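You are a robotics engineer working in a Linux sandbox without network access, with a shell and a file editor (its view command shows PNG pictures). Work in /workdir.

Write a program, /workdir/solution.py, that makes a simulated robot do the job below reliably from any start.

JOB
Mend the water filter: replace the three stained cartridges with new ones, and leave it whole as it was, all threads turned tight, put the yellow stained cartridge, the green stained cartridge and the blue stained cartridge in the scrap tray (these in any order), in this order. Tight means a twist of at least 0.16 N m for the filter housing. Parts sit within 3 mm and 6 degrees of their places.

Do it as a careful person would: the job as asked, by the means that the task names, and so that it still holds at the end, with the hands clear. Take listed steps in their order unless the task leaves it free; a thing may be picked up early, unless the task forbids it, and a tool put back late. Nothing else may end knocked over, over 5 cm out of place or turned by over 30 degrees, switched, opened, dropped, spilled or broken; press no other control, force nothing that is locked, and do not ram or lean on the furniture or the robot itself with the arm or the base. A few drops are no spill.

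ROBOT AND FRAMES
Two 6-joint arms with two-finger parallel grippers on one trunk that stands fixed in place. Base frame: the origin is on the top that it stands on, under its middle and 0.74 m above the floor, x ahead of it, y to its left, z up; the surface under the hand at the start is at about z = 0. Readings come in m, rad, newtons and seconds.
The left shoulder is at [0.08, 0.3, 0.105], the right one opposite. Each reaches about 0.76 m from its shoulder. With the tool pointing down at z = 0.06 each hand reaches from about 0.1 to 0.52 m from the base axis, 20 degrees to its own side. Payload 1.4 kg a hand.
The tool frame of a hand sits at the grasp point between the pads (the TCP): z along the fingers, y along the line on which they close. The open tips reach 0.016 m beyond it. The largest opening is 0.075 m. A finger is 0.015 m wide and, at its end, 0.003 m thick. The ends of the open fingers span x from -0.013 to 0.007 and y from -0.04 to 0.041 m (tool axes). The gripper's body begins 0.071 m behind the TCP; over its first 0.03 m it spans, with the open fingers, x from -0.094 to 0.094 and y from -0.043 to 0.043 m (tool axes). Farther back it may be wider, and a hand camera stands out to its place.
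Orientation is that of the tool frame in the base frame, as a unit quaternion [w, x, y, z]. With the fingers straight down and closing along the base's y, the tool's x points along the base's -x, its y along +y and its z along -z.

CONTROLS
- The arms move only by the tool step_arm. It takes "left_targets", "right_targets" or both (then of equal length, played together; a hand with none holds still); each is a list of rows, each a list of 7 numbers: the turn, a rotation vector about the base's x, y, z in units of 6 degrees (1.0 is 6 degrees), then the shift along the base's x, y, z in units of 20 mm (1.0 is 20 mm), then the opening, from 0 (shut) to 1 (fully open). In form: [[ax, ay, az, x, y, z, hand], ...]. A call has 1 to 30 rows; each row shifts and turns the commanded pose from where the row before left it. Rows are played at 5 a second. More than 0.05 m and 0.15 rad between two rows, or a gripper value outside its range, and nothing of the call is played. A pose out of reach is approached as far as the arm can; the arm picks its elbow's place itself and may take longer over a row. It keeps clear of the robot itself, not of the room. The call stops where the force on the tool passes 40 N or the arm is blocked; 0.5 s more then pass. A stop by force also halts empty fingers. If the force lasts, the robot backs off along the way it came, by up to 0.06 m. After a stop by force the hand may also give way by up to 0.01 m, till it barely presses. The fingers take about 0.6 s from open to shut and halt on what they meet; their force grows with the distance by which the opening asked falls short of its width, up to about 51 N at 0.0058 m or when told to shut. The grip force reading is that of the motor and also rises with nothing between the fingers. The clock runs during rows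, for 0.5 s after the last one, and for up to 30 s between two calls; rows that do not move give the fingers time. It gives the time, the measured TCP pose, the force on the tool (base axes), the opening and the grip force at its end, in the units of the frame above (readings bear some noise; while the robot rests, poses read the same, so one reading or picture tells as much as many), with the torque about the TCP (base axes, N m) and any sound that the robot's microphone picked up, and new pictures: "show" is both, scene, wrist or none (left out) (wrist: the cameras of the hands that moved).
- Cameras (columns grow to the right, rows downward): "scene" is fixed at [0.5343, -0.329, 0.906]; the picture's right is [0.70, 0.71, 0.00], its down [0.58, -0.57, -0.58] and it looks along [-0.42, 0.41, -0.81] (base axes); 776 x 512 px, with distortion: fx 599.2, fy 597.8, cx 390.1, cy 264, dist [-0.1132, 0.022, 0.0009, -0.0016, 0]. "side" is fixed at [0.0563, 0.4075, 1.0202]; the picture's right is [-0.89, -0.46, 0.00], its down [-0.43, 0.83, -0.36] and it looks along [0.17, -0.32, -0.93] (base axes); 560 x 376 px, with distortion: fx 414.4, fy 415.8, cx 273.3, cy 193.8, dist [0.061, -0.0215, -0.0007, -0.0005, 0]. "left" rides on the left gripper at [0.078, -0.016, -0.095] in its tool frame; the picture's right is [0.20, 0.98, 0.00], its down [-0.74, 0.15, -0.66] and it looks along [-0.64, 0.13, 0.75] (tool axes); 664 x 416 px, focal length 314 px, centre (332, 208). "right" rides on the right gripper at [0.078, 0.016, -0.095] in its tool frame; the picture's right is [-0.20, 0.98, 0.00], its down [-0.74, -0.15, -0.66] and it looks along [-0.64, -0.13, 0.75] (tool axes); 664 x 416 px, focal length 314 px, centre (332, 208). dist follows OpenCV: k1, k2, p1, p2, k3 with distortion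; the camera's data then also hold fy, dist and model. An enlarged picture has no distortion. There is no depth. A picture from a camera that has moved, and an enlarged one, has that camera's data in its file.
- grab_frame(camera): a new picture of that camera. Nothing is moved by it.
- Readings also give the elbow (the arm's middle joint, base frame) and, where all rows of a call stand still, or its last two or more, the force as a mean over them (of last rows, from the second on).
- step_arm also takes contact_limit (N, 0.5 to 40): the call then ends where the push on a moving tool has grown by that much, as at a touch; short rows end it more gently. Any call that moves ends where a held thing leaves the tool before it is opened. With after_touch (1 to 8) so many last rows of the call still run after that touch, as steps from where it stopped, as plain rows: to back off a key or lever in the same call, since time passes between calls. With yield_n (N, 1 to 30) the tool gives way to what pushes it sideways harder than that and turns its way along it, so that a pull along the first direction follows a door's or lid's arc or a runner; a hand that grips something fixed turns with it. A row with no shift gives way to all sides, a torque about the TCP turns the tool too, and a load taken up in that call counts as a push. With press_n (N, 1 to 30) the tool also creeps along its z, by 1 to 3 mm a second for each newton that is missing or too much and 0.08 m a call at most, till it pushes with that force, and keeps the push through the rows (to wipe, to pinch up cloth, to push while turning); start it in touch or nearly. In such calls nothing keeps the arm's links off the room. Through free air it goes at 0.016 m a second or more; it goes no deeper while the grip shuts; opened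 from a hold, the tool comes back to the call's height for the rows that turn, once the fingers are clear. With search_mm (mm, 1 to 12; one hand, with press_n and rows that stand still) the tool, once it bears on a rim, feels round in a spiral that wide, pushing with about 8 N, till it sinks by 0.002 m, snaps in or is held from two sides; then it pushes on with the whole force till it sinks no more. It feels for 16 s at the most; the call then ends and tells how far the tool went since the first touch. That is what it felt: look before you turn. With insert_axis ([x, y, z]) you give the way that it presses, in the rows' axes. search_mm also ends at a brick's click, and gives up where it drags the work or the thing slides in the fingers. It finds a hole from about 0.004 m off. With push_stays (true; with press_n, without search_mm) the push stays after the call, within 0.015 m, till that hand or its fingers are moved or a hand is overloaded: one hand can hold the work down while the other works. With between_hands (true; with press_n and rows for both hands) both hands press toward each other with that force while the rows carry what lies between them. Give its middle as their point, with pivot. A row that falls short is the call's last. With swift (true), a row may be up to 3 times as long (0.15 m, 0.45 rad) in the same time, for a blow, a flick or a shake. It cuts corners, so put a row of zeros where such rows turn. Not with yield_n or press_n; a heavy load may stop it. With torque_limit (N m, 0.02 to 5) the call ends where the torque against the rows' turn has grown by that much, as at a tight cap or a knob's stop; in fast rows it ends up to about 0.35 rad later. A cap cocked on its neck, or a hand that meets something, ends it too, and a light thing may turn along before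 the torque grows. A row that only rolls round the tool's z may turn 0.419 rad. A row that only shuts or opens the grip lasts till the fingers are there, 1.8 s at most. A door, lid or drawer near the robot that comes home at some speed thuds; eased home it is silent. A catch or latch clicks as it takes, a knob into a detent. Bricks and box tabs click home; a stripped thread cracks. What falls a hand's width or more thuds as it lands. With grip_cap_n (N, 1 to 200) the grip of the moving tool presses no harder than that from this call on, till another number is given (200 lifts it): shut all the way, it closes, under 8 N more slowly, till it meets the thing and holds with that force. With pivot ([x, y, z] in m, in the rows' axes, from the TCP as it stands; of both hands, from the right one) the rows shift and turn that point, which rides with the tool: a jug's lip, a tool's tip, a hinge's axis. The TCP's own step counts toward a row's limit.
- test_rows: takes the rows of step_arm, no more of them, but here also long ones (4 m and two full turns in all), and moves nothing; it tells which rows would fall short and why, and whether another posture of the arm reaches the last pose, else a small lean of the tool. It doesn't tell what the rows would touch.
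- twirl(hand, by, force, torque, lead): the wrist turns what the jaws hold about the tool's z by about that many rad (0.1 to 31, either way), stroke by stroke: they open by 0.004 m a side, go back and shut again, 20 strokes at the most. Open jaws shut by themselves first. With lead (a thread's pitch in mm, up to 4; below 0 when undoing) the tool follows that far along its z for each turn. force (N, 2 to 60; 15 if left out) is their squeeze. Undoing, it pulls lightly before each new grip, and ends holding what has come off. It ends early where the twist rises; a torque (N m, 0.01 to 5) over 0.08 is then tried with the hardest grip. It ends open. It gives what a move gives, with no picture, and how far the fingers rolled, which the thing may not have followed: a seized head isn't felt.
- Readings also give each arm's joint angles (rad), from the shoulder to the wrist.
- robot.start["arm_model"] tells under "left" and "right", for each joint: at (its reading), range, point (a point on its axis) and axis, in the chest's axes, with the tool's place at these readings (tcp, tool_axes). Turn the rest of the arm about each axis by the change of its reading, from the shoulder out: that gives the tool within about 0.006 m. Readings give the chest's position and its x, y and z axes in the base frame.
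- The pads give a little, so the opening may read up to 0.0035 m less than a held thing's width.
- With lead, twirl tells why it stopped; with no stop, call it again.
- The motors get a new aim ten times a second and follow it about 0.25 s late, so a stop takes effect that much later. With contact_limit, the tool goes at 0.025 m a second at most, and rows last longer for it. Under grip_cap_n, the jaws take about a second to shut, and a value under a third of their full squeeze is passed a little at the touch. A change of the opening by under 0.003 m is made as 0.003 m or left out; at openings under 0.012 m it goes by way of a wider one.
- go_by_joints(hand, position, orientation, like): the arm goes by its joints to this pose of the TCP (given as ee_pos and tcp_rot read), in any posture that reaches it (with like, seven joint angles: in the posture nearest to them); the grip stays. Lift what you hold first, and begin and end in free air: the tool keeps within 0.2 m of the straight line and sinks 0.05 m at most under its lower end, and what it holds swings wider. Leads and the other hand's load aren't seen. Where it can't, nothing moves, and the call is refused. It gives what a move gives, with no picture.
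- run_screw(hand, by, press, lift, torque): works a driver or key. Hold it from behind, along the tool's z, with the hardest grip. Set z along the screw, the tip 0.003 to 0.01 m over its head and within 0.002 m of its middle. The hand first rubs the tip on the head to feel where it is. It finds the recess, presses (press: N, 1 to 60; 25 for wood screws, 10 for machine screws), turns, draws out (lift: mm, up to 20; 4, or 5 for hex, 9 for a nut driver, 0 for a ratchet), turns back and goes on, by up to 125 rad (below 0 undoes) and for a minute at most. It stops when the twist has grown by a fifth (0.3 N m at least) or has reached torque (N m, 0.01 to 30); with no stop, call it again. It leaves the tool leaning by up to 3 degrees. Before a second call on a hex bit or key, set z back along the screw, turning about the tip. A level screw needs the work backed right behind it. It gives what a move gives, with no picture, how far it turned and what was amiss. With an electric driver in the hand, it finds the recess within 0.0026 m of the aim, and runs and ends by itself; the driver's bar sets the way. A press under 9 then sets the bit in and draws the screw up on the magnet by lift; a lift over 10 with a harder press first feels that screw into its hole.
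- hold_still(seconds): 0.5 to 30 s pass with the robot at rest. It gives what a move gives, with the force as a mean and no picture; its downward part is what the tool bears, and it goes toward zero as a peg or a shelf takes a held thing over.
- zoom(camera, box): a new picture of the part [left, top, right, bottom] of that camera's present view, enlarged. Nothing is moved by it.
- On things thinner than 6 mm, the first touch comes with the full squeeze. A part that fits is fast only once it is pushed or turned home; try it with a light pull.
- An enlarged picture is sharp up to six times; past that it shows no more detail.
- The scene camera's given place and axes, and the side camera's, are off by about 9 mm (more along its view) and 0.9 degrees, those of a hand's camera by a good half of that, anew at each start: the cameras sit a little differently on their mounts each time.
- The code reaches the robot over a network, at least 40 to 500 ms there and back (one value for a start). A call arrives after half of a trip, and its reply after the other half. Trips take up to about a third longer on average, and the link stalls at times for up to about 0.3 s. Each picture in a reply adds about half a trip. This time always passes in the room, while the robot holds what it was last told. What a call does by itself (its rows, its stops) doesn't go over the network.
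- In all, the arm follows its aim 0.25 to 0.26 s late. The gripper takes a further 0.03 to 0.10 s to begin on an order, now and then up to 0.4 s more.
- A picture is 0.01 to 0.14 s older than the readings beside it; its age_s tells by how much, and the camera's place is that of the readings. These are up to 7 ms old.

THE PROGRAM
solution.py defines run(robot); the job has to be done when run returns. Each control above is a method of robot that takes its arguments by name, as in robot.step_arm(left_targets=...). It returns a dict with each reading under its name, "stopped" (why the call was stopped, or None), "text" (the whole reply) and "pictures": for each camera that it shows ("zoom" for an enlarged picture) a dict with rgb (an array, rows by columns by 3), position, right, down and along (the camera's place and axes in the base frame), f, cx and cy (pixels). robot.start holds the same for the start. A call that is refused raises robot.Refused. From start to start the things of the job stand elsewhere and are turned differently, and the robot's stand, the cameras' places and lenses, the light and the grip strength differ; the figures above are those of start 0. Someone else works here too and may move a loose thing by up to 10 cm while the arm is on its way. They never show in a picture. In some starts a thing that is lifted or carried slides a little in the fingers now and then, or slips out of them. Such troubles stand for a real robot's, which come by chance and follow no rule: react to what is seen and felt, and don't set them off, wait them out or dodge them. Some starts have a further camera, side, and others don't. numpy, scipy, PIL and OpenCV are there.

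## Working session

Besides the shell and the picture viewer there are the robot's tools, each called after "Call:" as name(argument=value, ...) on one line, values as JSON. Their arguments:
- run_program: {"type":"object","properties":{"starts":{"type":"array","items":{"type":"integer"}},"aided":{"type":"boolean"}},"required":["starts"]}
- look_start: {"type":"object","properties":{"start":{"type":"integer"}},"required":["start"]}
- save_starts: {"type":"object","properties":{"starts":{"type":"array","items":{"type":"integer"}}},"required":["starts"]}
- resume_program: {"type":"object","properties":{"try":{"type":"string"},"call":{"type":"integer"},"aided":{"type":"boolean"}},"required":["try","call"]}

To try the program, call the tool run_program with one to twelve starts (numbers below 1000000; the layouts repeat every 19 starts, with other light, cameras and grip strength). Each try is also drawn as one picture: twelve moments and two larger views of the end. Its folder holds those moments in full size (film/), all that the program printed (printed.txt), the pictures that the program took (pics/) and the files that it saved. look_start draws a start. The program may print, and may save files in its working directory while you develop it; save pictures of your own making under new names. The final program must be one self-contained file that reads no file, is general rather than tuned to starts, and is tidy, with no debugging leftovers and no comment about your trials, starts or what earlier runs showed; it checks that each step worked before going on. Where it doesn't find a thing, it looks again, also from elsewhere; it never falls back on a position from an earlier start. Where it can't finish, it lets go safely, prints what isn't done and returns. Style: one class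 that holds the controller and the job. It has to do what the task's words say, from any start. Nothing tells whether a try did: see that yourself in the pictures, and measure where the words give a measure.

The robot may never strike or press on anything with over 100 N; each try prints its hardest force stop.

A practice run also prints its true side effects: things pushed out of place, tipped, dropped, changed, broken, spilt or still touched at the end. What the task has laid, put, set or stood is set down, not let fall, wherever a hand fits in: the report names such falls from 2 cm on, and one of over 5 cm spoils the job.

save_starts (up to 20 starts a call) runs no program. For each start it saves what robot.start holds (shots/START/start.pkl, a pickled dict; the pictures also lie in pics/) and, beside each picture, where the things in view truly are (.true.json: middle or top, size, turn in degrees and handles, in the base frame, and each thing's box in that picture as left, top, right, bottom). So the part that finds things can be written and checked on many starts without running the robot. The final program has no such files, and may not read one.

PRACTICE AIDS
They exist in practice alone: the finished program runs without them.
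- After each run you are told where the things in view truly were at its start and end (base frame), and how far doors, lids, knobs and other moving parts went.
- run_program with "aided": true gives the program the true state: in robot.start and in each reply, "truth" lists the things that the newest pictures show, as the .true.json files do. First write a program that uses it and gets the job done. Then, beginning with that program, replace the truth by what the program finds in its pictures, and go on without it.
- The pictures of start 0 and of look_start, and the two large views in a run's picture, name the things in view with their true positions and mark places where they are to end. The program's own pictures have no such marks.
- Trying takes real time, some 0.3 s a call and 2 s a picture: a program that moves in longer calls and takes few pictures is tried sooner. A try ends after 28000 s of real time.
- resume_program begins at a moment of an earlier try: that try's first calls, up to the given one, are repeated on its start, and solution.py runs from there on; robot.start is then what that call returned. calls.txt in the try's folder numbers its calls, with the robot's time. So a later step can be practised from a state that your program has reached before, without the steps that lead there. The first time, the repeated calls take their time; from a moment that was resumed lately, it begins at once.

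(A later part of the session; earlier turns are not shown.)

View /workdir/shots/0/pics/000_scene.png

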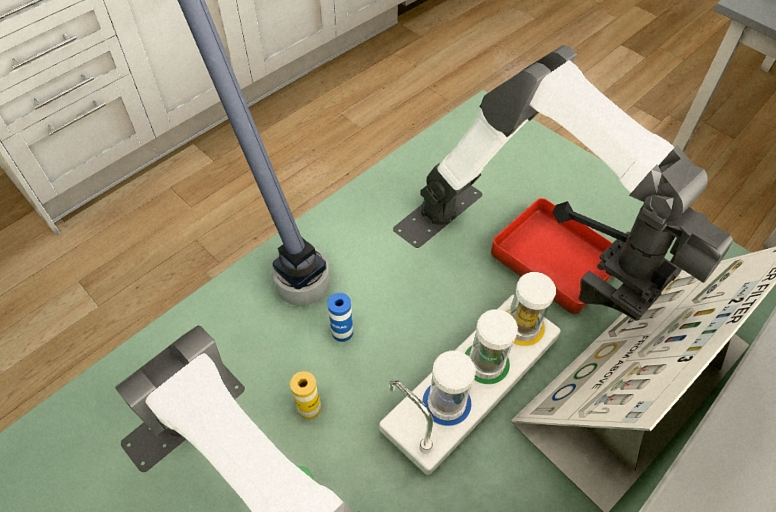

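```bash
cd /workdir; mkdir -p dev; cat > dev/mont.py <<'E'
import pickle, numpy as np, cv2, json, glob
ims=[]
for i in range(19):
    s=pickle.load(open(f'shots/{i}/start.pkl','rb'))
    im=s['pictures']['scene']['rgb'][:,:,::-1].copy()
    print(i, im.shape, list(s['pictures']), s['pictures']['scene']['position'], s['pictures']['scene']['along'], s['pictures']['scene']['f'], s['left_ee_pos'], s['right_ee_pos'], s['chest position'])
    im=cv2.resize(im,(776,512))
    cv2.putText(im,str(i),(10,40),0,1.4,(0,0,255),3)
    ims.append(im)
ims.append(ims[0]*0)
for k in range(5):
    a=ims[4*k:4*k+4]
    cv2.imwrite(f'dev/m{k}.png',np.vstack([np.hstack(a[:2]),np.hstack(a[2:])]))
for i in range(19):
    T={}
    for f in glob.glob(f'shots/{i}/pics/*.true.json'):
        for t in json.load(open(f))['things']:
            T[(t['name'],tuple(t.get('centre',t.get('top'))))]=t
    print('---',i)
    for k in sorted(T): print('   ',k,T[k]['size'],T[k]['yaw'])
E
python3 dev/mont.py
```

```text
0 (512, 776, 3) ['scene', 'right', 'left', 'side'] [ 0.5343 -0.329   0.906 ] [-0.4164  0.4084 -0.8123] 599.2 [0.4002, 0.2916, 0.1152] [0.3983, -0.2932, 0.1224] [0.0, 0.0001, 0.105]
1 (512, 776, 3) ['scene', 'right', 'left', 'side'] [ 0.4504 -0.6625  1.2475] [-0.1397  0.5147 -0.8459] 635.7 [0.4, 0.2915, 0.1147] [0.3994, -0.2937, 0.1223] [0.0001, 0.0002, 0.1049]
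2 (512, 776, 3) ['scene', 'right', 'left', 'side'] [ 0.1776 -1.0853  1.4131] [ 0.0335  0.6508 -0.7585] 639.1 [0.3997, 0.2921, 0.118] [0.3986, -0.2923, 0.1243] [-0.0, -0.0001, 0.1049]
3 (512, 776, 3) ['scene', 'right', 'left', 'side'] [-0.1406 -0.5402  0.7949] [ 0.3931  0.5822 -0.7117] 593.7 [0.3994, 0.2913, 0.1256] [0.3992, -0.2922, 0.0973] [0.0, 0.0, 0.105]
4 (512, 776, 3) ['scene', 'right', 'left', 'side'] [ 0.1797 -0.9501  1.4987] [-0.0065  0.5879 -0.8089] 639.1 [0.3998, 0.2924, 0.1094] [0.3991, -0.2931, 0.1221] [0.0, -0.0001, 0.1049]
5 (512, 776, 3) ['scene', 'right', 'left', 'side'] [-0.086   0.0028  0.6185] [ 0.5111  0.0193 -0.8593] 413.0 [0.3986, 0.2917, 0.1155] [0.4003, -0.2922, 0.1227] [-0.0, -0.0001, 0.1049]
6 (512, 776, 3) ['scene', 'right', 'left', 'side'] [-0.1337 -0.5775  0.7101] [ 0.4406  0.6383 -0.6313] 619.1 [0.3991, 0.2921, 0.111] [0.4007, -0.2925, 0.1219] [0.0, 0.0, 0.105]
7 (512, 776, 3) ['scene', 'right', 'left', 'side'] [-0.091   0.0143  0.6151] [ 0.4612  0.0956 -0.8821] 395.9 [0.3071, 0.2927, 0.1175] [0.399, -0.2925, 0.128] [0.0002, 0.0001, 0.1049]
8 (512, 776, 3) ['scene', 'right', 'left', 'side'] [-0.0806 -0.2547  1.0359] [ 0.2852  0.2767 -0.9177] 586.0 [0.3988, 0.2919, 0.1178] [0.3989, -0.2929, 0.1231] [0.0, -0.0001, 0.1049]
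9 (512, 776, 3) ['scene', 'right', 'left', 'side'] [-0.3335 -0.5604  0.42  ] [ 0.7392  0.6225 -0.2572] 639.1 [0.3981, 0.2928, 0.1158] [0.4, -0.2919, 0.1229] [-0.0, 0.0001, 0.1049]
10 (512, 776, 3) ['scene', 'right', 'left', 'side'] [0.2352 0.7219 1.1663] [-0.0165 -0.5857 -0.8103] 639.1 [0.3988, 0.291, 0.1174] [0.3995, -0.2931, 0.1237] [0.0001, -0.0, 0.1049]
11 (512, 776, 3) ['scene', 'right', 'left', 'side'] [ 0.4342 -0.656   1.1982] [-0.1816  0.55   -0.8152] 639.1 [0.3991, 0.2926, 0.1164] [0.4001, -0.2919, 0.123] [0.0001, -0.0001, 0.1052]
12 (512, 776, 3) ['scene', 'right', 'left', 'side'] [-0.2038 -0.5148  0.7802] [ 0.4823  0.5705 -0.6648] 639.1 [0.3977, 0.2929, 0.1194] [0.3984, -0.2925, 0.1249] [-0.0001, -0.0, 0.105]
13 (512, 776, 3) ['scene', 'right', 'left', 'side'] [-0.3502 -0.5915  0.4554] [ 0.6908  0.6397 -0.337 ] 639.1 [0.3996, 0.2925, 0.117] [0.3998, -0.2929, 0.1222] [-0.0001, -0.0001, 0.105]
14 (512, 776, 3) ['scene', 'right', 'left', 'side'] [0.8229 0.0809 0.8376] [-0.6113  0.0336 -0.7907] 469.4 [0.3994, 0.292, 0.1248] [0.3108, -0.293, 0.1306] [0.0001, 0.0, 0.1052]
15 (512, 776, 3) ['scene', 'right', 'left', 'side'] [-0.357  -0.7184  1.0414] [ 0.4671  0.5572 -0.6866] 639.1 [0.4002, 0.2921, 0.1148] [0.3988, -0.292, 0.1224] [-0.0001, 0.0001, 0.105]
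16 (512, 776, 3) ['scene', 'right', 'left', 'side'] [-0.0817  0.0041  0.623 ] [ 0.5611  0.0299 -0.8272] 383.9 [0.3977, 0.2927, 0.1188] [0.3076, -0.2929, 0.1251] [0.0001, -0.0001, 0.1052]
17 (512, 776, 3) ['scene', 'right', 'left', 'side'] [ 0.5177 -0.5317  0.7819] [-0.3329  0.5678 -0.7528] 616.5 [0.3977, 0.2913, 0.1164] [0.3994, -0.2926, 0.123] [0.0001, -0.0002, 0.1052]
18 (512, 776, 3) ['scene', 'right', 'left', 'side'] [-0.2188 -0.5309  0.8845] [ 0.4293  0.5381 -0.7254] 626.5 [0.3976, 0.2926, 0.1179] [0.4007, -0.2928, 0.1233] [0.0, -0.0001, 0.1049]
--- 0
    ('filter base', (0.345, 0.065, 0.085)) [0.33, 0.105, 0.17] -90.0
    ('filter cartridge', (0.126, -0.02, 0.048)) [0.036, 0.036, 0.095] 104.0
    ('filter cartridge', (0.19, -0.15, 0.048)) [0.036, 0.036, 0.095] 37.0
    ('filter cartridge', (0.292, -0.246, 0.048)) [0.036, 0.036, 0.095] 110.0
    ('filter housing', (0.345, -0.003, 0.093)) [0.058, 0.058, 0.118] -90.0
    ('filter housing', (0.345, 0.092, 0.093)) [0.058, 0.058, 0.118] -90.0
    ('filter housing', (0.345, 0.187, 0.093)) [0.058, 0.058, 0.118] -90.0
    ('filter scrap', (0.295, 0.365, 0.004)) [0.154, 0.194] -90.0
    ('leaflet', (0.542, 0.257, 0.133)) [0.42, 0.193, 0.265] -94.0
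    ('limiter ring', (0.205, -0.485, 0.005)) [0.033, 0.033, 0.009] -90.0
    ('scrap tray', (0.295, 0.365, 0.02)) [0.16, 0.2, 0.04] -90.0
    ('spout rest', (0.345, -0.563, 0.023)) [0.07, 0.215, 0.046] 0.0
    ('stained cartridge', (0.345, -0.003, 0.082)) [0.036, 0.036, 0.095] -90.0
    ('stained cartridge', (0.345, 0.092, 0.082)) [0.036, 0.036, 0.095] -90.0
    ('stained cartridge', (0.345, 0.187, 0.082)) [0.036, 0.036, 0.095] -90.0
    ('swivel spout', (0.345, -0.563, 0.052)) [0.053, 0.199, 0.079] 0.0
--- 1
    ('filter base', (0.395, 0.065, 0.085)) [0.33, 0.105, 0.17] -90.0
    ('filter cartridge', (0.259, 0.043, 0.048)) [0.036, 0.036, 0.095] 10.0
    ('filter cartridge', (0.297, -0.224, 0.048)) [0.036, 0.036, 0.095] -59.0
    ('filter cartridge', (0.325, -0.327, 0.048)) [0.036, 0.036, 0.095] 46.0
    ('filter housing', (0.395, -0.003, 0.093)) [0.058, 0.058, 0.118] -90.0
    ('filter housing', (0.395, 0.092, 0.093)) [0.058, 0.058, 0.118] -90.0
    ('filter housing', (0.395, 0.187, 0.093)) [0.058, 0.058, 0.118] -90.0
    ('filter scrap', (0.345, 0.365, 0.004)) [0.154, 0.194] -90.0
    ('leaflet', (0.6, 0.35, 0.133)) [0.42, 0.193, 0.265] -96.0
    ('limiter ring', (0.255, -0.485, 0.005)) [0.033, 0.033, 0.009] -90.0
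    ('scrap tray', (0.345, 0.365, 0.02)) [0.16, 0.2, 0.04] -90.0
    ('spout rest', (0.395, -0.563, 0.023)) [0.07, 0.215, 0.046] 0.0
    ('stained cartridge', (0.395, -0.003, 0.082)) [0.036, 0.036, 0.095] -90.0
    ('stained cartridge', (0.395, 0.092, 0.082)) [0.036, 0.036, 0.095] -90.0
    ('stained cartridge', (0.395, 0.187, 0.082)) [0.036, 0.036, 0.095] -90.0
    ('swivel spout', (0.395, -0.563, 0.052)) [0.053, 0.199, 0.079] 0.0
--- 2
    ('filter base', (0.395, 0.065, 0.085)) [0.33, 0.105, 0.17] -90.0
    ('filter cartridge', (0.18, 0.095, 0.048)) [0.036, 0.036, 0.095] 138.0
    ('filter cartridge', (0.252, -0.311, 0.048)) [0.036, 0.036, 0.095] 164.0
    ('filter cartridge', (0.367, -0.162, 0.048)) [0.036, 0.036, 0.095] -99.0
    ('filter housing', (0.395, -0.003, 0.093)) [0.058, 0.058, 0.118] -90.0
    ('filter housing', (0.395, 0.092, 0.093)) [0.058, 0.058, 0.118] -90.0
    ('filter housing', (0.395, 0.187, 0.093)) [0.058, 0.058, 0.118] -90.0
    ('filter scrap', (0.345, 0.365, 0.004)) [0.154, 0.194] -90.0
    ('leaflet', (0.616, 0.325, 0.133)) [0.42, 0.193, 0.265] -90.0
    ('limiter ring', (0.255, -0.485, 0.005)) [0.033, 0.033, 0.009] -90.0
    ('scrap tray', (0.345, 0.365, 0.02)) [0.16, 0.2, 0.04] -90.0
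    ('spout rest', (0.395, -0.563, 0.023)) [0.07, 0.215, 0.046] 0.0
    ('stained cartridge', (0.395, -0.003, 0.082)) [0.036, 0.036, 0.095] -90.0
    ('stained cartridge', (0.395, 0.092, 0.082)) [0.036, 0.036, 0.095] -90.0
    ('stained cartridge', (0.395, 0.187, 0.082)) [0.036, 0.036, 0.095] -90.0
    ('swivel spout', (0.395, -0.563, 0.052)) [0.053, 0.199, 0.079] 0.0
--- 3
    ('filter base', (0.345, 0.015, 0.085)) [0.33, 0.105, 0.17] -90.0
    ('filter cartridge', (0.091, -0.17, 0.048)) [0.036, 0.036, 0.095] 76.0
    ('filter cartridge', (0.194, 0.018, 0.048)) [0.036, 0.036, 0.095] -71.0
    ('filter cartridge', (0.25, -0.198, 0.048)) [0.036, 0.036, 0.095] 90.0
    ('filter housing', (0.345, -0.053, 0.093)) [0.058, 0.058, 0.118] -90.0
    ('filter housing', (0.345, 0.042, 0.093)) [0.058, 0.058, 0.118] -90.0
    ('filter housing', (0.345, 0.137, 0.093)) [0.058, 0.058, 0.118] -90.0
    ('filter scrap', (0.295, 0.315, 0.004)) [0.154, 0.194] -90.0
    ('leaflet', (0.55, 0.249, 0.133)) [0.42, 0.193, 0.265] -83.0
    ('scrap tray', (0.295, 0.315, 0.02)) [0.16, 0.2, 0.04] -90.0
    ('spout rest', (0.345, -0.613, 0.023)) [0.07, 0.215, 0.046] 0.0
    ('stained cartridge', (0.345, -0.053, 0.082)) [0.036, 0.036, 0.095] -90.0
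    ('stained cartridge', (0.345, 0.042, 0.082)) [0.036, 0.036, 0.095] -90.0
    ('stained cartridge', (0.345, 0.137, 0.082)) [0.036, 0.036, 0.095] -90.0
    ('swivel spout', (0.345, -0.613, 0.052)) [0.053, 0.199, 0.079] 0.0
--- 4
    ('filter base', (0.345, 0.015, 0.085)) [0.33, 0.105, 0.17] -90.0
    ('filter cartridge', (0.171, 0.106, 0.048)) [0.036, 0.036, 0.095] 104.0
    ('filter cartridge', (0.28, -0.221, 0.048)) [0.036, 0.036, 0.095] 107.0
    ('filter cartridge', (0.374, -0.21, 0.048)) [0.036, 0.036, 0.095] -74.0
    ('filter housing', (0.345, -0.053, 0.093)) [0.058, 0.058, 0.118] -90.0
    ('filter housing', (0.345, 0.042, 0.093)) [0.058, 0.058, 0.118] -90.0
    ('filter housing', (0.345, 0.137, 0.093)) [0.058, 0.058, 0.118] -90.0
    ('filter scrap', (0.295, 0.315, 0.004)) [0.154, 0.194] -90.0
    ('leaflet', (0.536, 0.306, 0.133)) [0.42, 0.193, 0.265] -96.0
    ('limiter ring', (0.205, -0.535, 0.005)) [0.033, 0.033, 0.009] -90.0
    ('scrap tray', (0.295, 0.315, 0.02)) [0.16, 0.2, 0.04] -90.0
    ('spout rest', (0.345, -0.613, 0.023)) [0.07, 0.215, 0.046] 0.0
    ('stained cartridge', (0.345, -0.053, 0.082)) [0.036, 0.036, 0.095] -90.0
    ('stained cartridge', (0.345, 0.042, 0.082)) [0.036, 0.036, 0.095] -90.0
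    ('stained cartridge', (0.345, 0.137, 0.082)) [0.036, 0.036, 0.095] -90.0
    ('swivel spout', (0.345, -0.613, 0.052)) [0.053, 0.199, 0.079] 0.0
--- 5
    ('filter base', (0.395, 0.065, 0.085)) [0.33, 0.105, 0.17] -90.0
    ('filter cartridge', (0.165, 0.015, 0.048)) [0.036, 0.036, 0.095] 107.0
    ('filter cartridge', (0.19, -0.178, 0.048)) [0.036, 0.036, 0.095] -60.0
    ('filter cartridge', (0.301, -0.309, 0.048)) [0.036, 0.036, 0.095] 45.0
    ('filter housing', (0.395, -0.003, 0.093)) [0.058, 0.058, 0.118] -90.0
    ('filter housing', (0.395, 0.092, 0.093)) [0.058, 0.058, 0.118] -90.0
    ('filter housing', (0.395, 0.187, 0.093)) [0.058, 0.058, 0.118] -90.0
    ('filter scrap', (0.345, 0.365, 0.004)) [0.154, 0.194] -90.0
    ('glide ring', (0.255, -0.575, 0.004)) [0.056, 0.056, 0.008] -90.0
    ('leaflet', (0.593, 0.321, 0.133)) [0.42, 0.193, 0.265] -86.0
    ('scrap tray', (0.345, 0.365, 0.02)) [0.16, 0.2, 0.04] -90.0
    ('spout rest', (0.395, -0.563, 0.023)) [0.07, 0.215, 0.046] 0.0
    ('stained cartridge', (0.395, -0.003, 0.082)) [0.036, 0.036, 0.095] -90.0
    ('stained cartridge', (0.395, 0.092, 0.082)) [0.036, 0.036, 0.095] -90.0
    ('stained cartridge', (0.395, 0.187, 0.082)) [0.036, 0.036, 0.095] -90.0
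    ('swivel spout', (0.395, -0.563, 0.052)) [0.053, 0.199, 0.079] 0.0
--- 6
    ('filter base', (0.395, 0.065, 0.085)) [0.33, 0.105, 0.17] -90.0
    ('filter cartridge', (0.234, -0.103, 0.048)) [0.036, 0.036, 0.095] -11.0
    ('filter cartridge', (0.236, 0.038, 0.048)) [0.036, 0.036, 0.095] -170.0
    ('filter cartridge', (0.252, -0.287, 0.048)) [0.036, 0.036, 0.095] 8.0
    ('filter housing', (0.395, -0.003, 0.093)) [0.058, 0.058, 0.118] -90.0
    ('filter housing', (0.395, 0.092, 0.093)) [0.058, 0.058, 0.118] -90.0
    ('filter housing', (0.395, 0.187, 0.093)) [0.058, 0.058, 0.118] -90.0
    ('filter scrap', (0.345, 0.365, 0.004)) [0.154, 0.194] -90.0
    ('leaflet', (0.588, 0.302, 0.133)) [0.42, 0.193, 0.265] -89.0
    ('limiter ring', (0.255, -0.485, 0.005)) [0.033, 0.033, 0.009] -90.0
    ('scrap tray', (0.345, 0.365, 0.02)) [0.16, 0.2, 0.04] -90.0
    ('spout rest', (0.395, -0.563, 0.023)) [0.07, 0.215, 0.046] 0.0
    ('stained cartridge', (0.395, -0.003, 0.082)) [0.036, 0.036, 0.095] -90.0
    ('stained cartridge', (0.395, 0.092, 0.082)) [0.036, 0.036, 0.095] -90.0
    ('stained cartridge', (0.395, 0.187, 0.082)) [0.036, 0.036, 0.095] -90.0
    ('swivel spout', (0.395, -0.563, 0.052)) [0.053, 0.199, 0.079] 0.0
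--- 7
    ('filter base', (0.395, 0.165, 0.085)) [0.33, 0.105, 0.17] -90.0
    ('filter cartridge', (0.109, -0.155, 0.048)) [0.036, 0.036, 0.095] -135.0
    ('filter cartridge', (0.286, 0.055, 0.048)) [0.036, 0.036, 0.095] 136.0
    ('filter cartridge', (0.351, -0.257, 0.048)) [0.036, 0.036, 0.095] -168.0
    ('filter housing', (0.395, 0.097, 0.093)) [0.058, 0.058, 0.118] -90.0
    ('filter housing', (0.395, 0.192, 0.093)) [0.058, 0.058, 0.118] -90.0
    ('filter housing', (0.395, 0.287, 0.093)) [0.058, 0.058, 0.118] -90.0
    ('filter scrap', (0.345, 0.465, 0.004)) [0.154, 0.194] -90.0
    ('foot ring', (0.255, -0.575, 0.006)) [0.057, 0.057, 0.012] -90.0
    ('limiter ring', (0.255, -0.385, 0.005)) [0.033, 0.033, 0.009] -90.0
    ('scrap tray', (0.345, 0.465, 0.02)) [0.16, 0.2, 0.04] -90.0
    ('spout rest', (0.395, -0.463, 0.023)) [0.07, 0.215, 0.046] 0.0
    ('stained cartridge', (0.395, 0.097, 0.082)) [0.036, 0.036, 0.095] -90.0
    ('stained cartridge', (0.395, 0.192, 0.082)) [0.036, 0.036, 0.095] -90.0
    ('stained cartridge', (0.395, 0.287, 0.082)) [0.036, 0.036, 0.095] -90.0
    ('swivel spout', (0.395, -0.463, 0.052)) [0.053, 0.199, 0.079] 0.0
--- 8
    ('filter base', (0.345, -0.035, 0.085)) [0.33, 0.105, 0.17] -90.0
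    ('filter cartridge', (0.164, -0.136, 0.048)) [0.036, 0.036, 0.095] 55.0
    ('filter cartridge', (0.191, -0.374, 0.048)) [0.036, 0.036, 0.095] 135.0
    ('filter cartridge', (0.224, -0.22, 0.048)) [0.036, 0.036, 0.095] -95.0
    ('filter housing', (0.345, -0.103, 0.093)) [0.058, 0.058, 0.118] -90.0
    ('filter housing', (0.345, -0.008, 0.093)) [0.058, 0.058, 0.118] -90.0
    ('filter housing', (0.345, 0.087, 0.093)) [0.058, 0.058, 0.118] -90.0
    ('filter scrap', (0.295, 0.265, 0.004)) [0.154, 0.194] -90.0
    ('leaflet', (0.541, 0.184, 0.133)) [0.42, 0.193, 0.265] -96.0
    ('limiter ring', (0.205, -0.585, 0.005)) [0.033, 0.033, 0.009] -90.0
    ('scrap tray', (0.295, 0.265, 0.02)) [0.16, 0.2, 0.04] -90.0
    ('spout rest', (0.345, -0.663, 0.023)) [0.07, 0.215, 0.046] 0.0
    ('stained cartridge', (0.345, -0.103, 0.082)) [0.036, 0.036, 0.095] -90.0
    ('stained cartridge', (0.345, -0.008, 0.082)) [0.036, 0.036, 0.095] -90.0
    ('stained cartridge', (0.345, 0.087, 0.082)) [0.036, 0.036, 0.095] -90.0
    ('swivel spout', (0.345, -0.663, 0.052)) [0.053, 0.199, 0.079] 0.0
--- 9
    ('filter base', (0.395, 0.065, 0.085)) [0.33, 0.105, 0.17] -90.0
    ('filter cartridge', (0.202, -0.018, 0.048)) [0.036, 0.036, 0.095] 49.0
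    ('filter cartridge', (0.224, -0.187, 0.048)) [0.036, 0.036, 0.095] -90.0
    ('filter cartridge', (0.347, -0.213, 0.048)) [0.036, 0.036, 0.095] -71.0
    ('filter housing', (0.395, -0.003, 0.093)) [0.058, 0.058, 0.118] -90.0
    ('filter housing', (0.395, 0.092, 0.093)) [0.058, 0.058, 0.118] -90.0
    ('filter housing', (0.395, 0.187, 0.093)) [0.058, 0.058, 0.118] -90.0
    ('filter scrap', (0.345, 0.365, 0.004)) [0.154, 0.194] -90.0
    ('leaflet', (0.577, 0.256, 0.133)) [0.42, 0.193, 0.265] -92.0
    ('scrap tray', (0.345, 0.365, 0.02)) [0.16, 0.2, 0.04] -90.0
    ('spout rest', (0.395, -0.563, 0.023)) [0.07, 0.215, 0.046] 0.0
    ('stained cartridge', (0.395, -0.003, 0.082)) [0.036, 0.036, 0.095] -90.0
    ('stained cartridge', (0.395, 0.092, 0.082)) [0.036, 0.036, 0.095] -90.0
    ('stained cartridge', (0.395, 0.187, 0.082)) [0.036, 0.036, 0.095] -90.0
    ('swivel spout', (0.395, -0.563, 0.052)) [0.053, 0.199, 0.079] 0.0
--- 10
    ('filter base', (0.345, -0.085, 0.085)) [0.33, 0.105, 0.17] -90.0
    ('filter cartridge', (0.192, -0.266, 0.048)) [0.036, 0.036, 0.095] 19.0
    ('filter cartridge', (0.21, -0.417, 0.048)) [0.036, 0.036, 0.095] 87.0
    ('filter cartridge', (0.214, -0.118, 0.048)) [0.036, 0.036, 0.095] 94.0
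    ('filter housing', (0.345, -0.058, 0.093)) [0.058, 0.058, 0.118] -90.0
    ('filter housing', (0.345, 0.037, 0.093)) [0.058, 0.058, 0.118] -90.0
    ('filter housing', (0.346, -0.153, 0.093)) [0.058, 0.058, 0.118] -90.0
    ('filter scrap', (0.295, 0.215, 0.004)) [0.154, 0.194] -90.0
    ('leaflet', (0.526, 0.168, 0.133)) [0.42, 0.193, 0.265] -91.0
    ('limiter ring', (0.205, -0.635, 0.005)) [0.033, 0.033, 0.009] -90.0
    ('scrap tray', (0.295, 0.215, 0.02)) [0.16, 0.2, 0.04] -90.0
    ('spout rest', (0.345, -0.713, 0.023)) [0.07, 0.215, 0.046] 0.0
    ('stained cartridge', (0.345, 0.037, 0.082)) [0.036, 0.036, 0.095] -90.0
    ('stained cartridge', (0.346, -0.153, 0.082)) [0.036, 0.036, 0.095] -90.0
    ('stained cartridge', (0.346, -0.058, 0.082)) [0.036, 0.036, 0.095] -90.0
    ('swivel spout', (0.345, -0.713, 0.052)) [0.053, 0.199, 0.079] 0.0
--- 11
    ('filter base', (0.395, 0.065, 0.085)) [0.33, 0.105, 0.17] -90.0
    ('filter cartridge', (0.217, -0.226, 0.048)) [0.036, 0.036, 0.095] 37.0
    ('filter cartridge', (0.236, 0.07, 0.048)) [0.036, 0.036, 0.095] 144.0
    ('filter cartridge', (0.283, -0.064, 0.048)) [0.036, 0.036, 0.095] -170.0
    ('filter housing', (0.395, -0.003, 0.093)) [0.058, 0.058, 0.118] -90.0
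    ('filter housing', (0.395, 0.092, 0.093)) [0.058, 0.058, 0.118] -90.0
    ('filter housing', (0.395, 0.187, 0.093)) [0.058, 0.058, 0.118] -90.0
    ('filter scrap', (0.345, 0.365, 0.004)) [0.154, 0.194] -90.0
    ('leaflet', (0.606, 0.371, 0.133)) [0.42, 0.193, 0.265] -86.0
    ('limiter ring', (0.255, -0.485, 0.005)) [0.033, 0.033, 0.009] -90.0
    ('scrap tray', (0.345, 0.365, 0.02)) [0.16, 0.2, 0.04] -90.0
    ('spout rest', (0.395, -0.563, 0.023)) [0.07, 0.215, 0.046] 0.0
    ('stained cartridge', (0.395, -0.003, 0.082)) [0.036, 0.036, 0.095] -90.0
    ('stained cartridge', (0.395, 0.092, 0.082)) [0.036, 0.036, 0.095] -90.0
    ('stained cartridge', (0.395, 0.187, 0.082)) [0.036, 0.036, 0.095] -90.0
    ('swivel spout', (0.395, -0.563, 0.052)) [0.053, 0.199, 0.079] 0.0
--- 12
    ('filter base', (0.345, 0.015, 0.085)) [0.33, 0.105, 0.17] -90.0
    ('filter cartridge', (0.144, -0.183, 0.048)) [0.036, 0.036, 0.095] -75.0
    ('filter cartridge', (0.161, 0.008, 0.048)) [0.036, 0.036, 0.095] 129.0
    ('filter cartridge', (0.237, 0.015, 0.048)) [0.036, 0.036, 0.095] 72.0
    ('filter housing', (0.345, -0.053, 0.093)) [0.058, 0.058, 0.118] -90.0
    ('filter housing', (0.345, 0.042, 0.093)) [0.058, 0.058, 0.118] -90.0
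    ('filter housing', (0.345, 0.137, 0.093)) [0.058, 0.058, 0.118] -90.0
    ('filter scrap', (0.295, 0.315, 0.004)) [0.154, 0.194] -90.0
    ('leaflet', (0.546, 0.262, 0.133)) [0.42, 0.193, 0.265] -89.0
    ('limiter ring', (0.205, -0.535, 0.005)) [0.033, 0.033, 0.009] -90.0
    ('scrap tray', (0.295, 0.315, 0.02)) [0.16, 0.2, 0.04] -90.0
    ('spout rest', (0.345, -0.613, 0.023)) [0.07, 0.215, 0.046] 0.0
    ('stained cartridge', (0.345, -0.053, 0.082)) [0.036, 0.036, 0.095] -90.0
    ('stained cartridge', (0.345, 0.042, 0.082)) [0.036, 0.036, 0.095] -90.0
    ('stained cartridge', (0.345, 0.137, 0.082)) [0.036, 0.036, 0.095] -90.0
    ('swivel spout', (0.345, -0.613, 0.052)) [0.053, 0.199, 0.079] 0.0
--- 13
    ('filter base', (0.345, -0.035, 0.085)) [0.33, 0.105, 0.17] -90.0
    ('filter cartridge', (0.172, -0.185, 0.048)) [0.036, 0.036, 0.095] 75.0
    ('filter cartridge', (0.217, 0.022, 0.048)) [0.036, 0.036, 0.095] 79.0
    ('filter cartridge', (0.234, -0.297, 0.048)) [0.036, 0.036, 0.095] -32.0
    ('filter housing', (0.345, -0.103, 0.093)) [0.058, 0.058, 0.118] -90.0
    ('filter housing', (0.345, -0.008, 0.093)) [0.058, 0.058, 0.118] -90.0
    ('filter housing', (0.345, 0.087, 0.093)) [0.058, 0.058, 0.118] -90.0
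    ('filter scrap', (0.295, 0.265, 0.004)) [0.154, 0.194] -90.0
    ('leaflet', (0.567, 0.181, 0.133)) [0.42, 0.193, 0.265] -91.0
    ('limiter ring', (0.205, -0.585, 0.005)) [0.033, 0.033, 0.009] -90.0
    ('scrap tray', (0.295, 0.265, 0.02)) [0.16, 0.2, 0.04] -90.0
    ('spout rest', (0.345, -0.663, 0.023)) [0.07, 0.215, 0.046] 0.0
    ('stained cartridge', (0.345, -0.103, 0.082)) [0.036, 0.036, 0.095] -90.0
    ('stained cartridge', (0.345, -0.008, 0.082)) [0.036, 0.036, 0.095] -90.0
    ('stained cartridge', (0.345, 0.087, 0.082)) [0.036, 0.036, 0.095] -90.0
    ('swivel spout', (0.345, -0.663, 0.052)) [0.053, 0.199, 0.079] 0.0
--- 14
    ('filter base', (0.255, -0.021, 0.085)) [0.33, 0.105, 0.17] -135.0
    ('filter cartridge', (0.006, -0.116, 0.048)) [0.036, 0.036, 0.095] 17.0
    ('filter cartridge', (0.109, 0.07, 0.048)) [0.036, 0.036, 0.095] 139.0
    ('filter cartridge', (0.208, 0.075, 0.048)) [0.036, 0.036, 0.095] -64.0
    ('filter housing', (0.206, -0.069, 0.093)) [0.058, 0.058, 0.118] -135.0
    ('filter housing', (0.274, -0.002, 0.093)) [0.058, 0.058, 0.118] -135.0
    ('filter housing', (0.341, 0.065, 0.093)) [0.058, 0.058, 0.118] -135.0
    ('filter scrap', (0.431, 0.226, 0.004)) [0.154, 0.194] -135.0
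    ('leaflet', (0.583, -0.024, 0.133)) [0.42, 0.193, 0.265] -135.0
    ('scrap tray', (0.431, 0.226, 0.02)) [0.16, 0.2, 0.04] -135.0
    ('stained cartridge', (0.206, -0.069, 0.082)) [0.036, 0.036, 0.095] -135.0
    ('stained cartridge', (0.274, -0.002, 0.082)) [0.036, 0.036, 0.095] -135.0
    ('stained cartridge', (0.341, 0.065, 0.082)) [0.036, 0.036, 0.095] -135.0
--- 15
    ('filter base', (0.395, 0.065, 0.085)) [0.33, 0.105, 0.17] -90.0
    ('filter cartridge', (0.182, -0.075, 0.048)) [0.036, 0.036, 0.095] -156.0
    ('filter cartridge', (0.281, -0.319, 0.048)) [0.036, 0.036, 0.095] 117.0
    ('filter cartridge', (0.357, -0.311, 0.048)) [0.036, 0.036, 0.095] 134.0
    ('filter housing', (0.395, -0.003, 0.093)) [0.058, 0.058, 0.118] -90.0
    ('filter housing', (0.395, 0.092, 0.093)) [0.058, 0.058, 0.118] -90.0
    ('filter housing', (0.395, 0.187, 0.093)) [0.058, 0.058, 0.118] -90.0
    ('filter scrap', (0.345, 0.365, 0.004)) [0.154, 0.194] -90.0
    ('leaflet', (0.596, 0.269, 0.133)) [0.42, 0.193, 0.265] -98.0
    ('limiter ring', (0.255, -0.485, 0.005)) [0.033, 0.033, 0.009] -90.0
    ('scrap tray', (0.345, 0.365, 0.02)) [0.16, 0.2, 0.04] -90.0
    ('spout rest', (0.395, -0.563, 0.023)) [0.07, 0.215, 0.046] 0.0
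    ('stained cartridge', (0.395, -0.003, 0.082)) [0.036, 0.036, 0.095] -90.0
    ('stained cartridge', (0.395, 0.092, 0.082)) [0.036, 0.036, 0.095] -90.0
    ('stained cartridge', (0.395, 0.187, 0.082)) [0.036, 0.036, 0.095] -90.0
    ('swivel spout', (0.395, -0.563, 0.052)) [0.053, 0.199, 0.079] 0.0
--- 16
    ('filter base', (0.345, -0.085, 0.085)) [0.33, 0.105, 0.17] -90.0
    ('filter cartridge', (0.239, -0.214, 0.048)) [0.036, 0.036, 0.095] 28.0
    ('filter cartridge', (0.279, -0.364, 0.048)) [0.036, 0.036, 0.095] 22.0
    ('filter cartridge', (0.442, -0.309, 0.048)) [0.036, 0.036, 0.095] 11.0
    ('filter housing', (0.345, -0.153, 0.093)) [0.058, 0.058, 0.118] -90.0
    ('filter housing', (0.345, -0.058, 0.093)) [0.058, 0.058, 0.118] -90.0
    ('filter housing', (0.345, 0.037, 0.093)) [0.058, 0.058, 0.118] -90.0
    ('filter scrap', (0.295, 0.215, 0.004)) [0.154, 0.194] -90.0
    ('leaflet', (0.557, 0.245, 0.133)) [0.42, 0.193, 0.265] -84.0
    ('limiter ring', (0.205, -0.635, 0.005)) [0.033, 0.033, 0.009] -90.0
    ('scrap tray', (0.295, 0.215, 0.02)) [0.16, 0.2, 0.04] -90.0
    ('spout rest', (0.345, -0.713, 0.023)) [0.07, 0.215, 0.046] 0.0
    ('stained cartridge', (0.345, -0.153, 0.082)) [0.036, 0.036, 0.095] -90.0
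    ('stained cartridge', (0.345, -0.058, 0.082)) [0.036, 0.036, 0.095] -90.0
    ('stained cartridge', (0.345, 0.037, 0.082)) [0.036, 0.036, 0.095] -90.0
    ('swivel spout', (0.345, -0.713, 0.052)) [0.053, 0.199, 0.079] 0.0
--- 17
    ('filter base', (0.395, 0.065, 0.085)) [0.33, 0.105, 0.17] -90.0
    ('filter cartridge', (0.231, -0.206, 0.048)) [0.036, 0.036, 0.095] 94.0
    ('filter cartridge', (0.239, 0.11, 0.048)) [0.036, 0.036, 0.095] 77.0
    ('filter cartridge', (0.39, -0.245, 0.048)) [0.036, 0.036, 0.095] -142.0
    ('filter housing', (0.395, -0.003, 0.093)) [0.058, 0.058, 0.118] -90.0
    ('filter housing', (0.395, 0.092, 0.093)) [0.058, 0.058, 0.118] -90.0
    ('filter housing', (0.395, 0.187, 0.093)) [0.058, 0.058, 0.118] -90.0
    ('filter scrap', (0.345, 0.365, 0.004)) [0.154, 0.194] -90.0
    ('leaflet', (0.588, 0.286, 0.133)) [0.42, 0.193, 0.265] -89.0
    ('limiter ring', (0.255, -0.485, 0.005)) [0.033, 0.033, 0.009] -90.0
    ('scrap tray', (0.345, 0.365, 0.02)) [0.16, 0.2, 0.04] -90.0
    ('spout rest', (0.395, -0.563, 0.023)) [0.07, 0.215, 0.046] 0.0
    ('stained cartridge', (0.395, -0.003, 0.082)) [0.036, 0.036, 0.095] -90.0
    ('stained cartridge', (0.395, 0.092, 0.082)) [0.036, 0.036, 0.095] -90.0
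    ('stained cartridge', (0.395, 0.187, 0.082)) [0.036, 0.036, 0.095] -90.0
    ('swivel spout', (0.395, -0.563, 0.052)) [0.053, 0.199, 0.079] 0.0
--- 18
    ('filter base', (0.295, 0.015, 0.085)) [0.33, 0.105, 0.17] -90.0
    ('filter cartridge', (0.062, -0.134, 0.048)) [0.036, 0.036, 0.095] 23.0
    ('filter cartridge', (0.207, -0.192, 0.048)) [0.036, 0.036, 0.095] 156.0
    ('filter cartridge', (0.272, -0.337, 0.048)) [0.036, 0.036, 0.095] 136.0
    ('filter housing', (0.295, -0.053, 0.093)) [0.058, 0.058, 0.118] -90.0
    ('filter housing', (0.295, 0.042, 0.093)) [0.058, 0.058, 0.118] -90.0
    ('filter housing', (0.295, 0.137, 0.093)) [0.058, 0.058, 0.118] -90.0
    ('filter scrap', (0.245, 0.315, 0.004)) [0.154, 0.194] -90.0
    ('leaflet', (0.508, 0.291, 0.133)) [0.42, 0.193, 0.265] -91.0
    ('scrap tray', (0.245, 0.315, 0.02)) [0.16, 0.2, 0.04] -90.0
    ('spout rest', (0.295, -0.613, 0.023)) [0.07, 0.215, 0.046] 0.0
    ('stained cartridge', (0.295, -0.053, 0.082)) [0.036, 0.036, 0.095] -90.0
    ('stained cartridge', (0.295, 0.042, 0.082)) [0.036, 0.036, 0.095] -90.0
    ('stained cartridge', (0.295, 0.137, 0.082)) [0.036, 0.036, 0.095] -90.0
    ('swivel spout', (0.295, -0.613, 0.052)) [0.053, 0.199, 0.079] 0.0
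```

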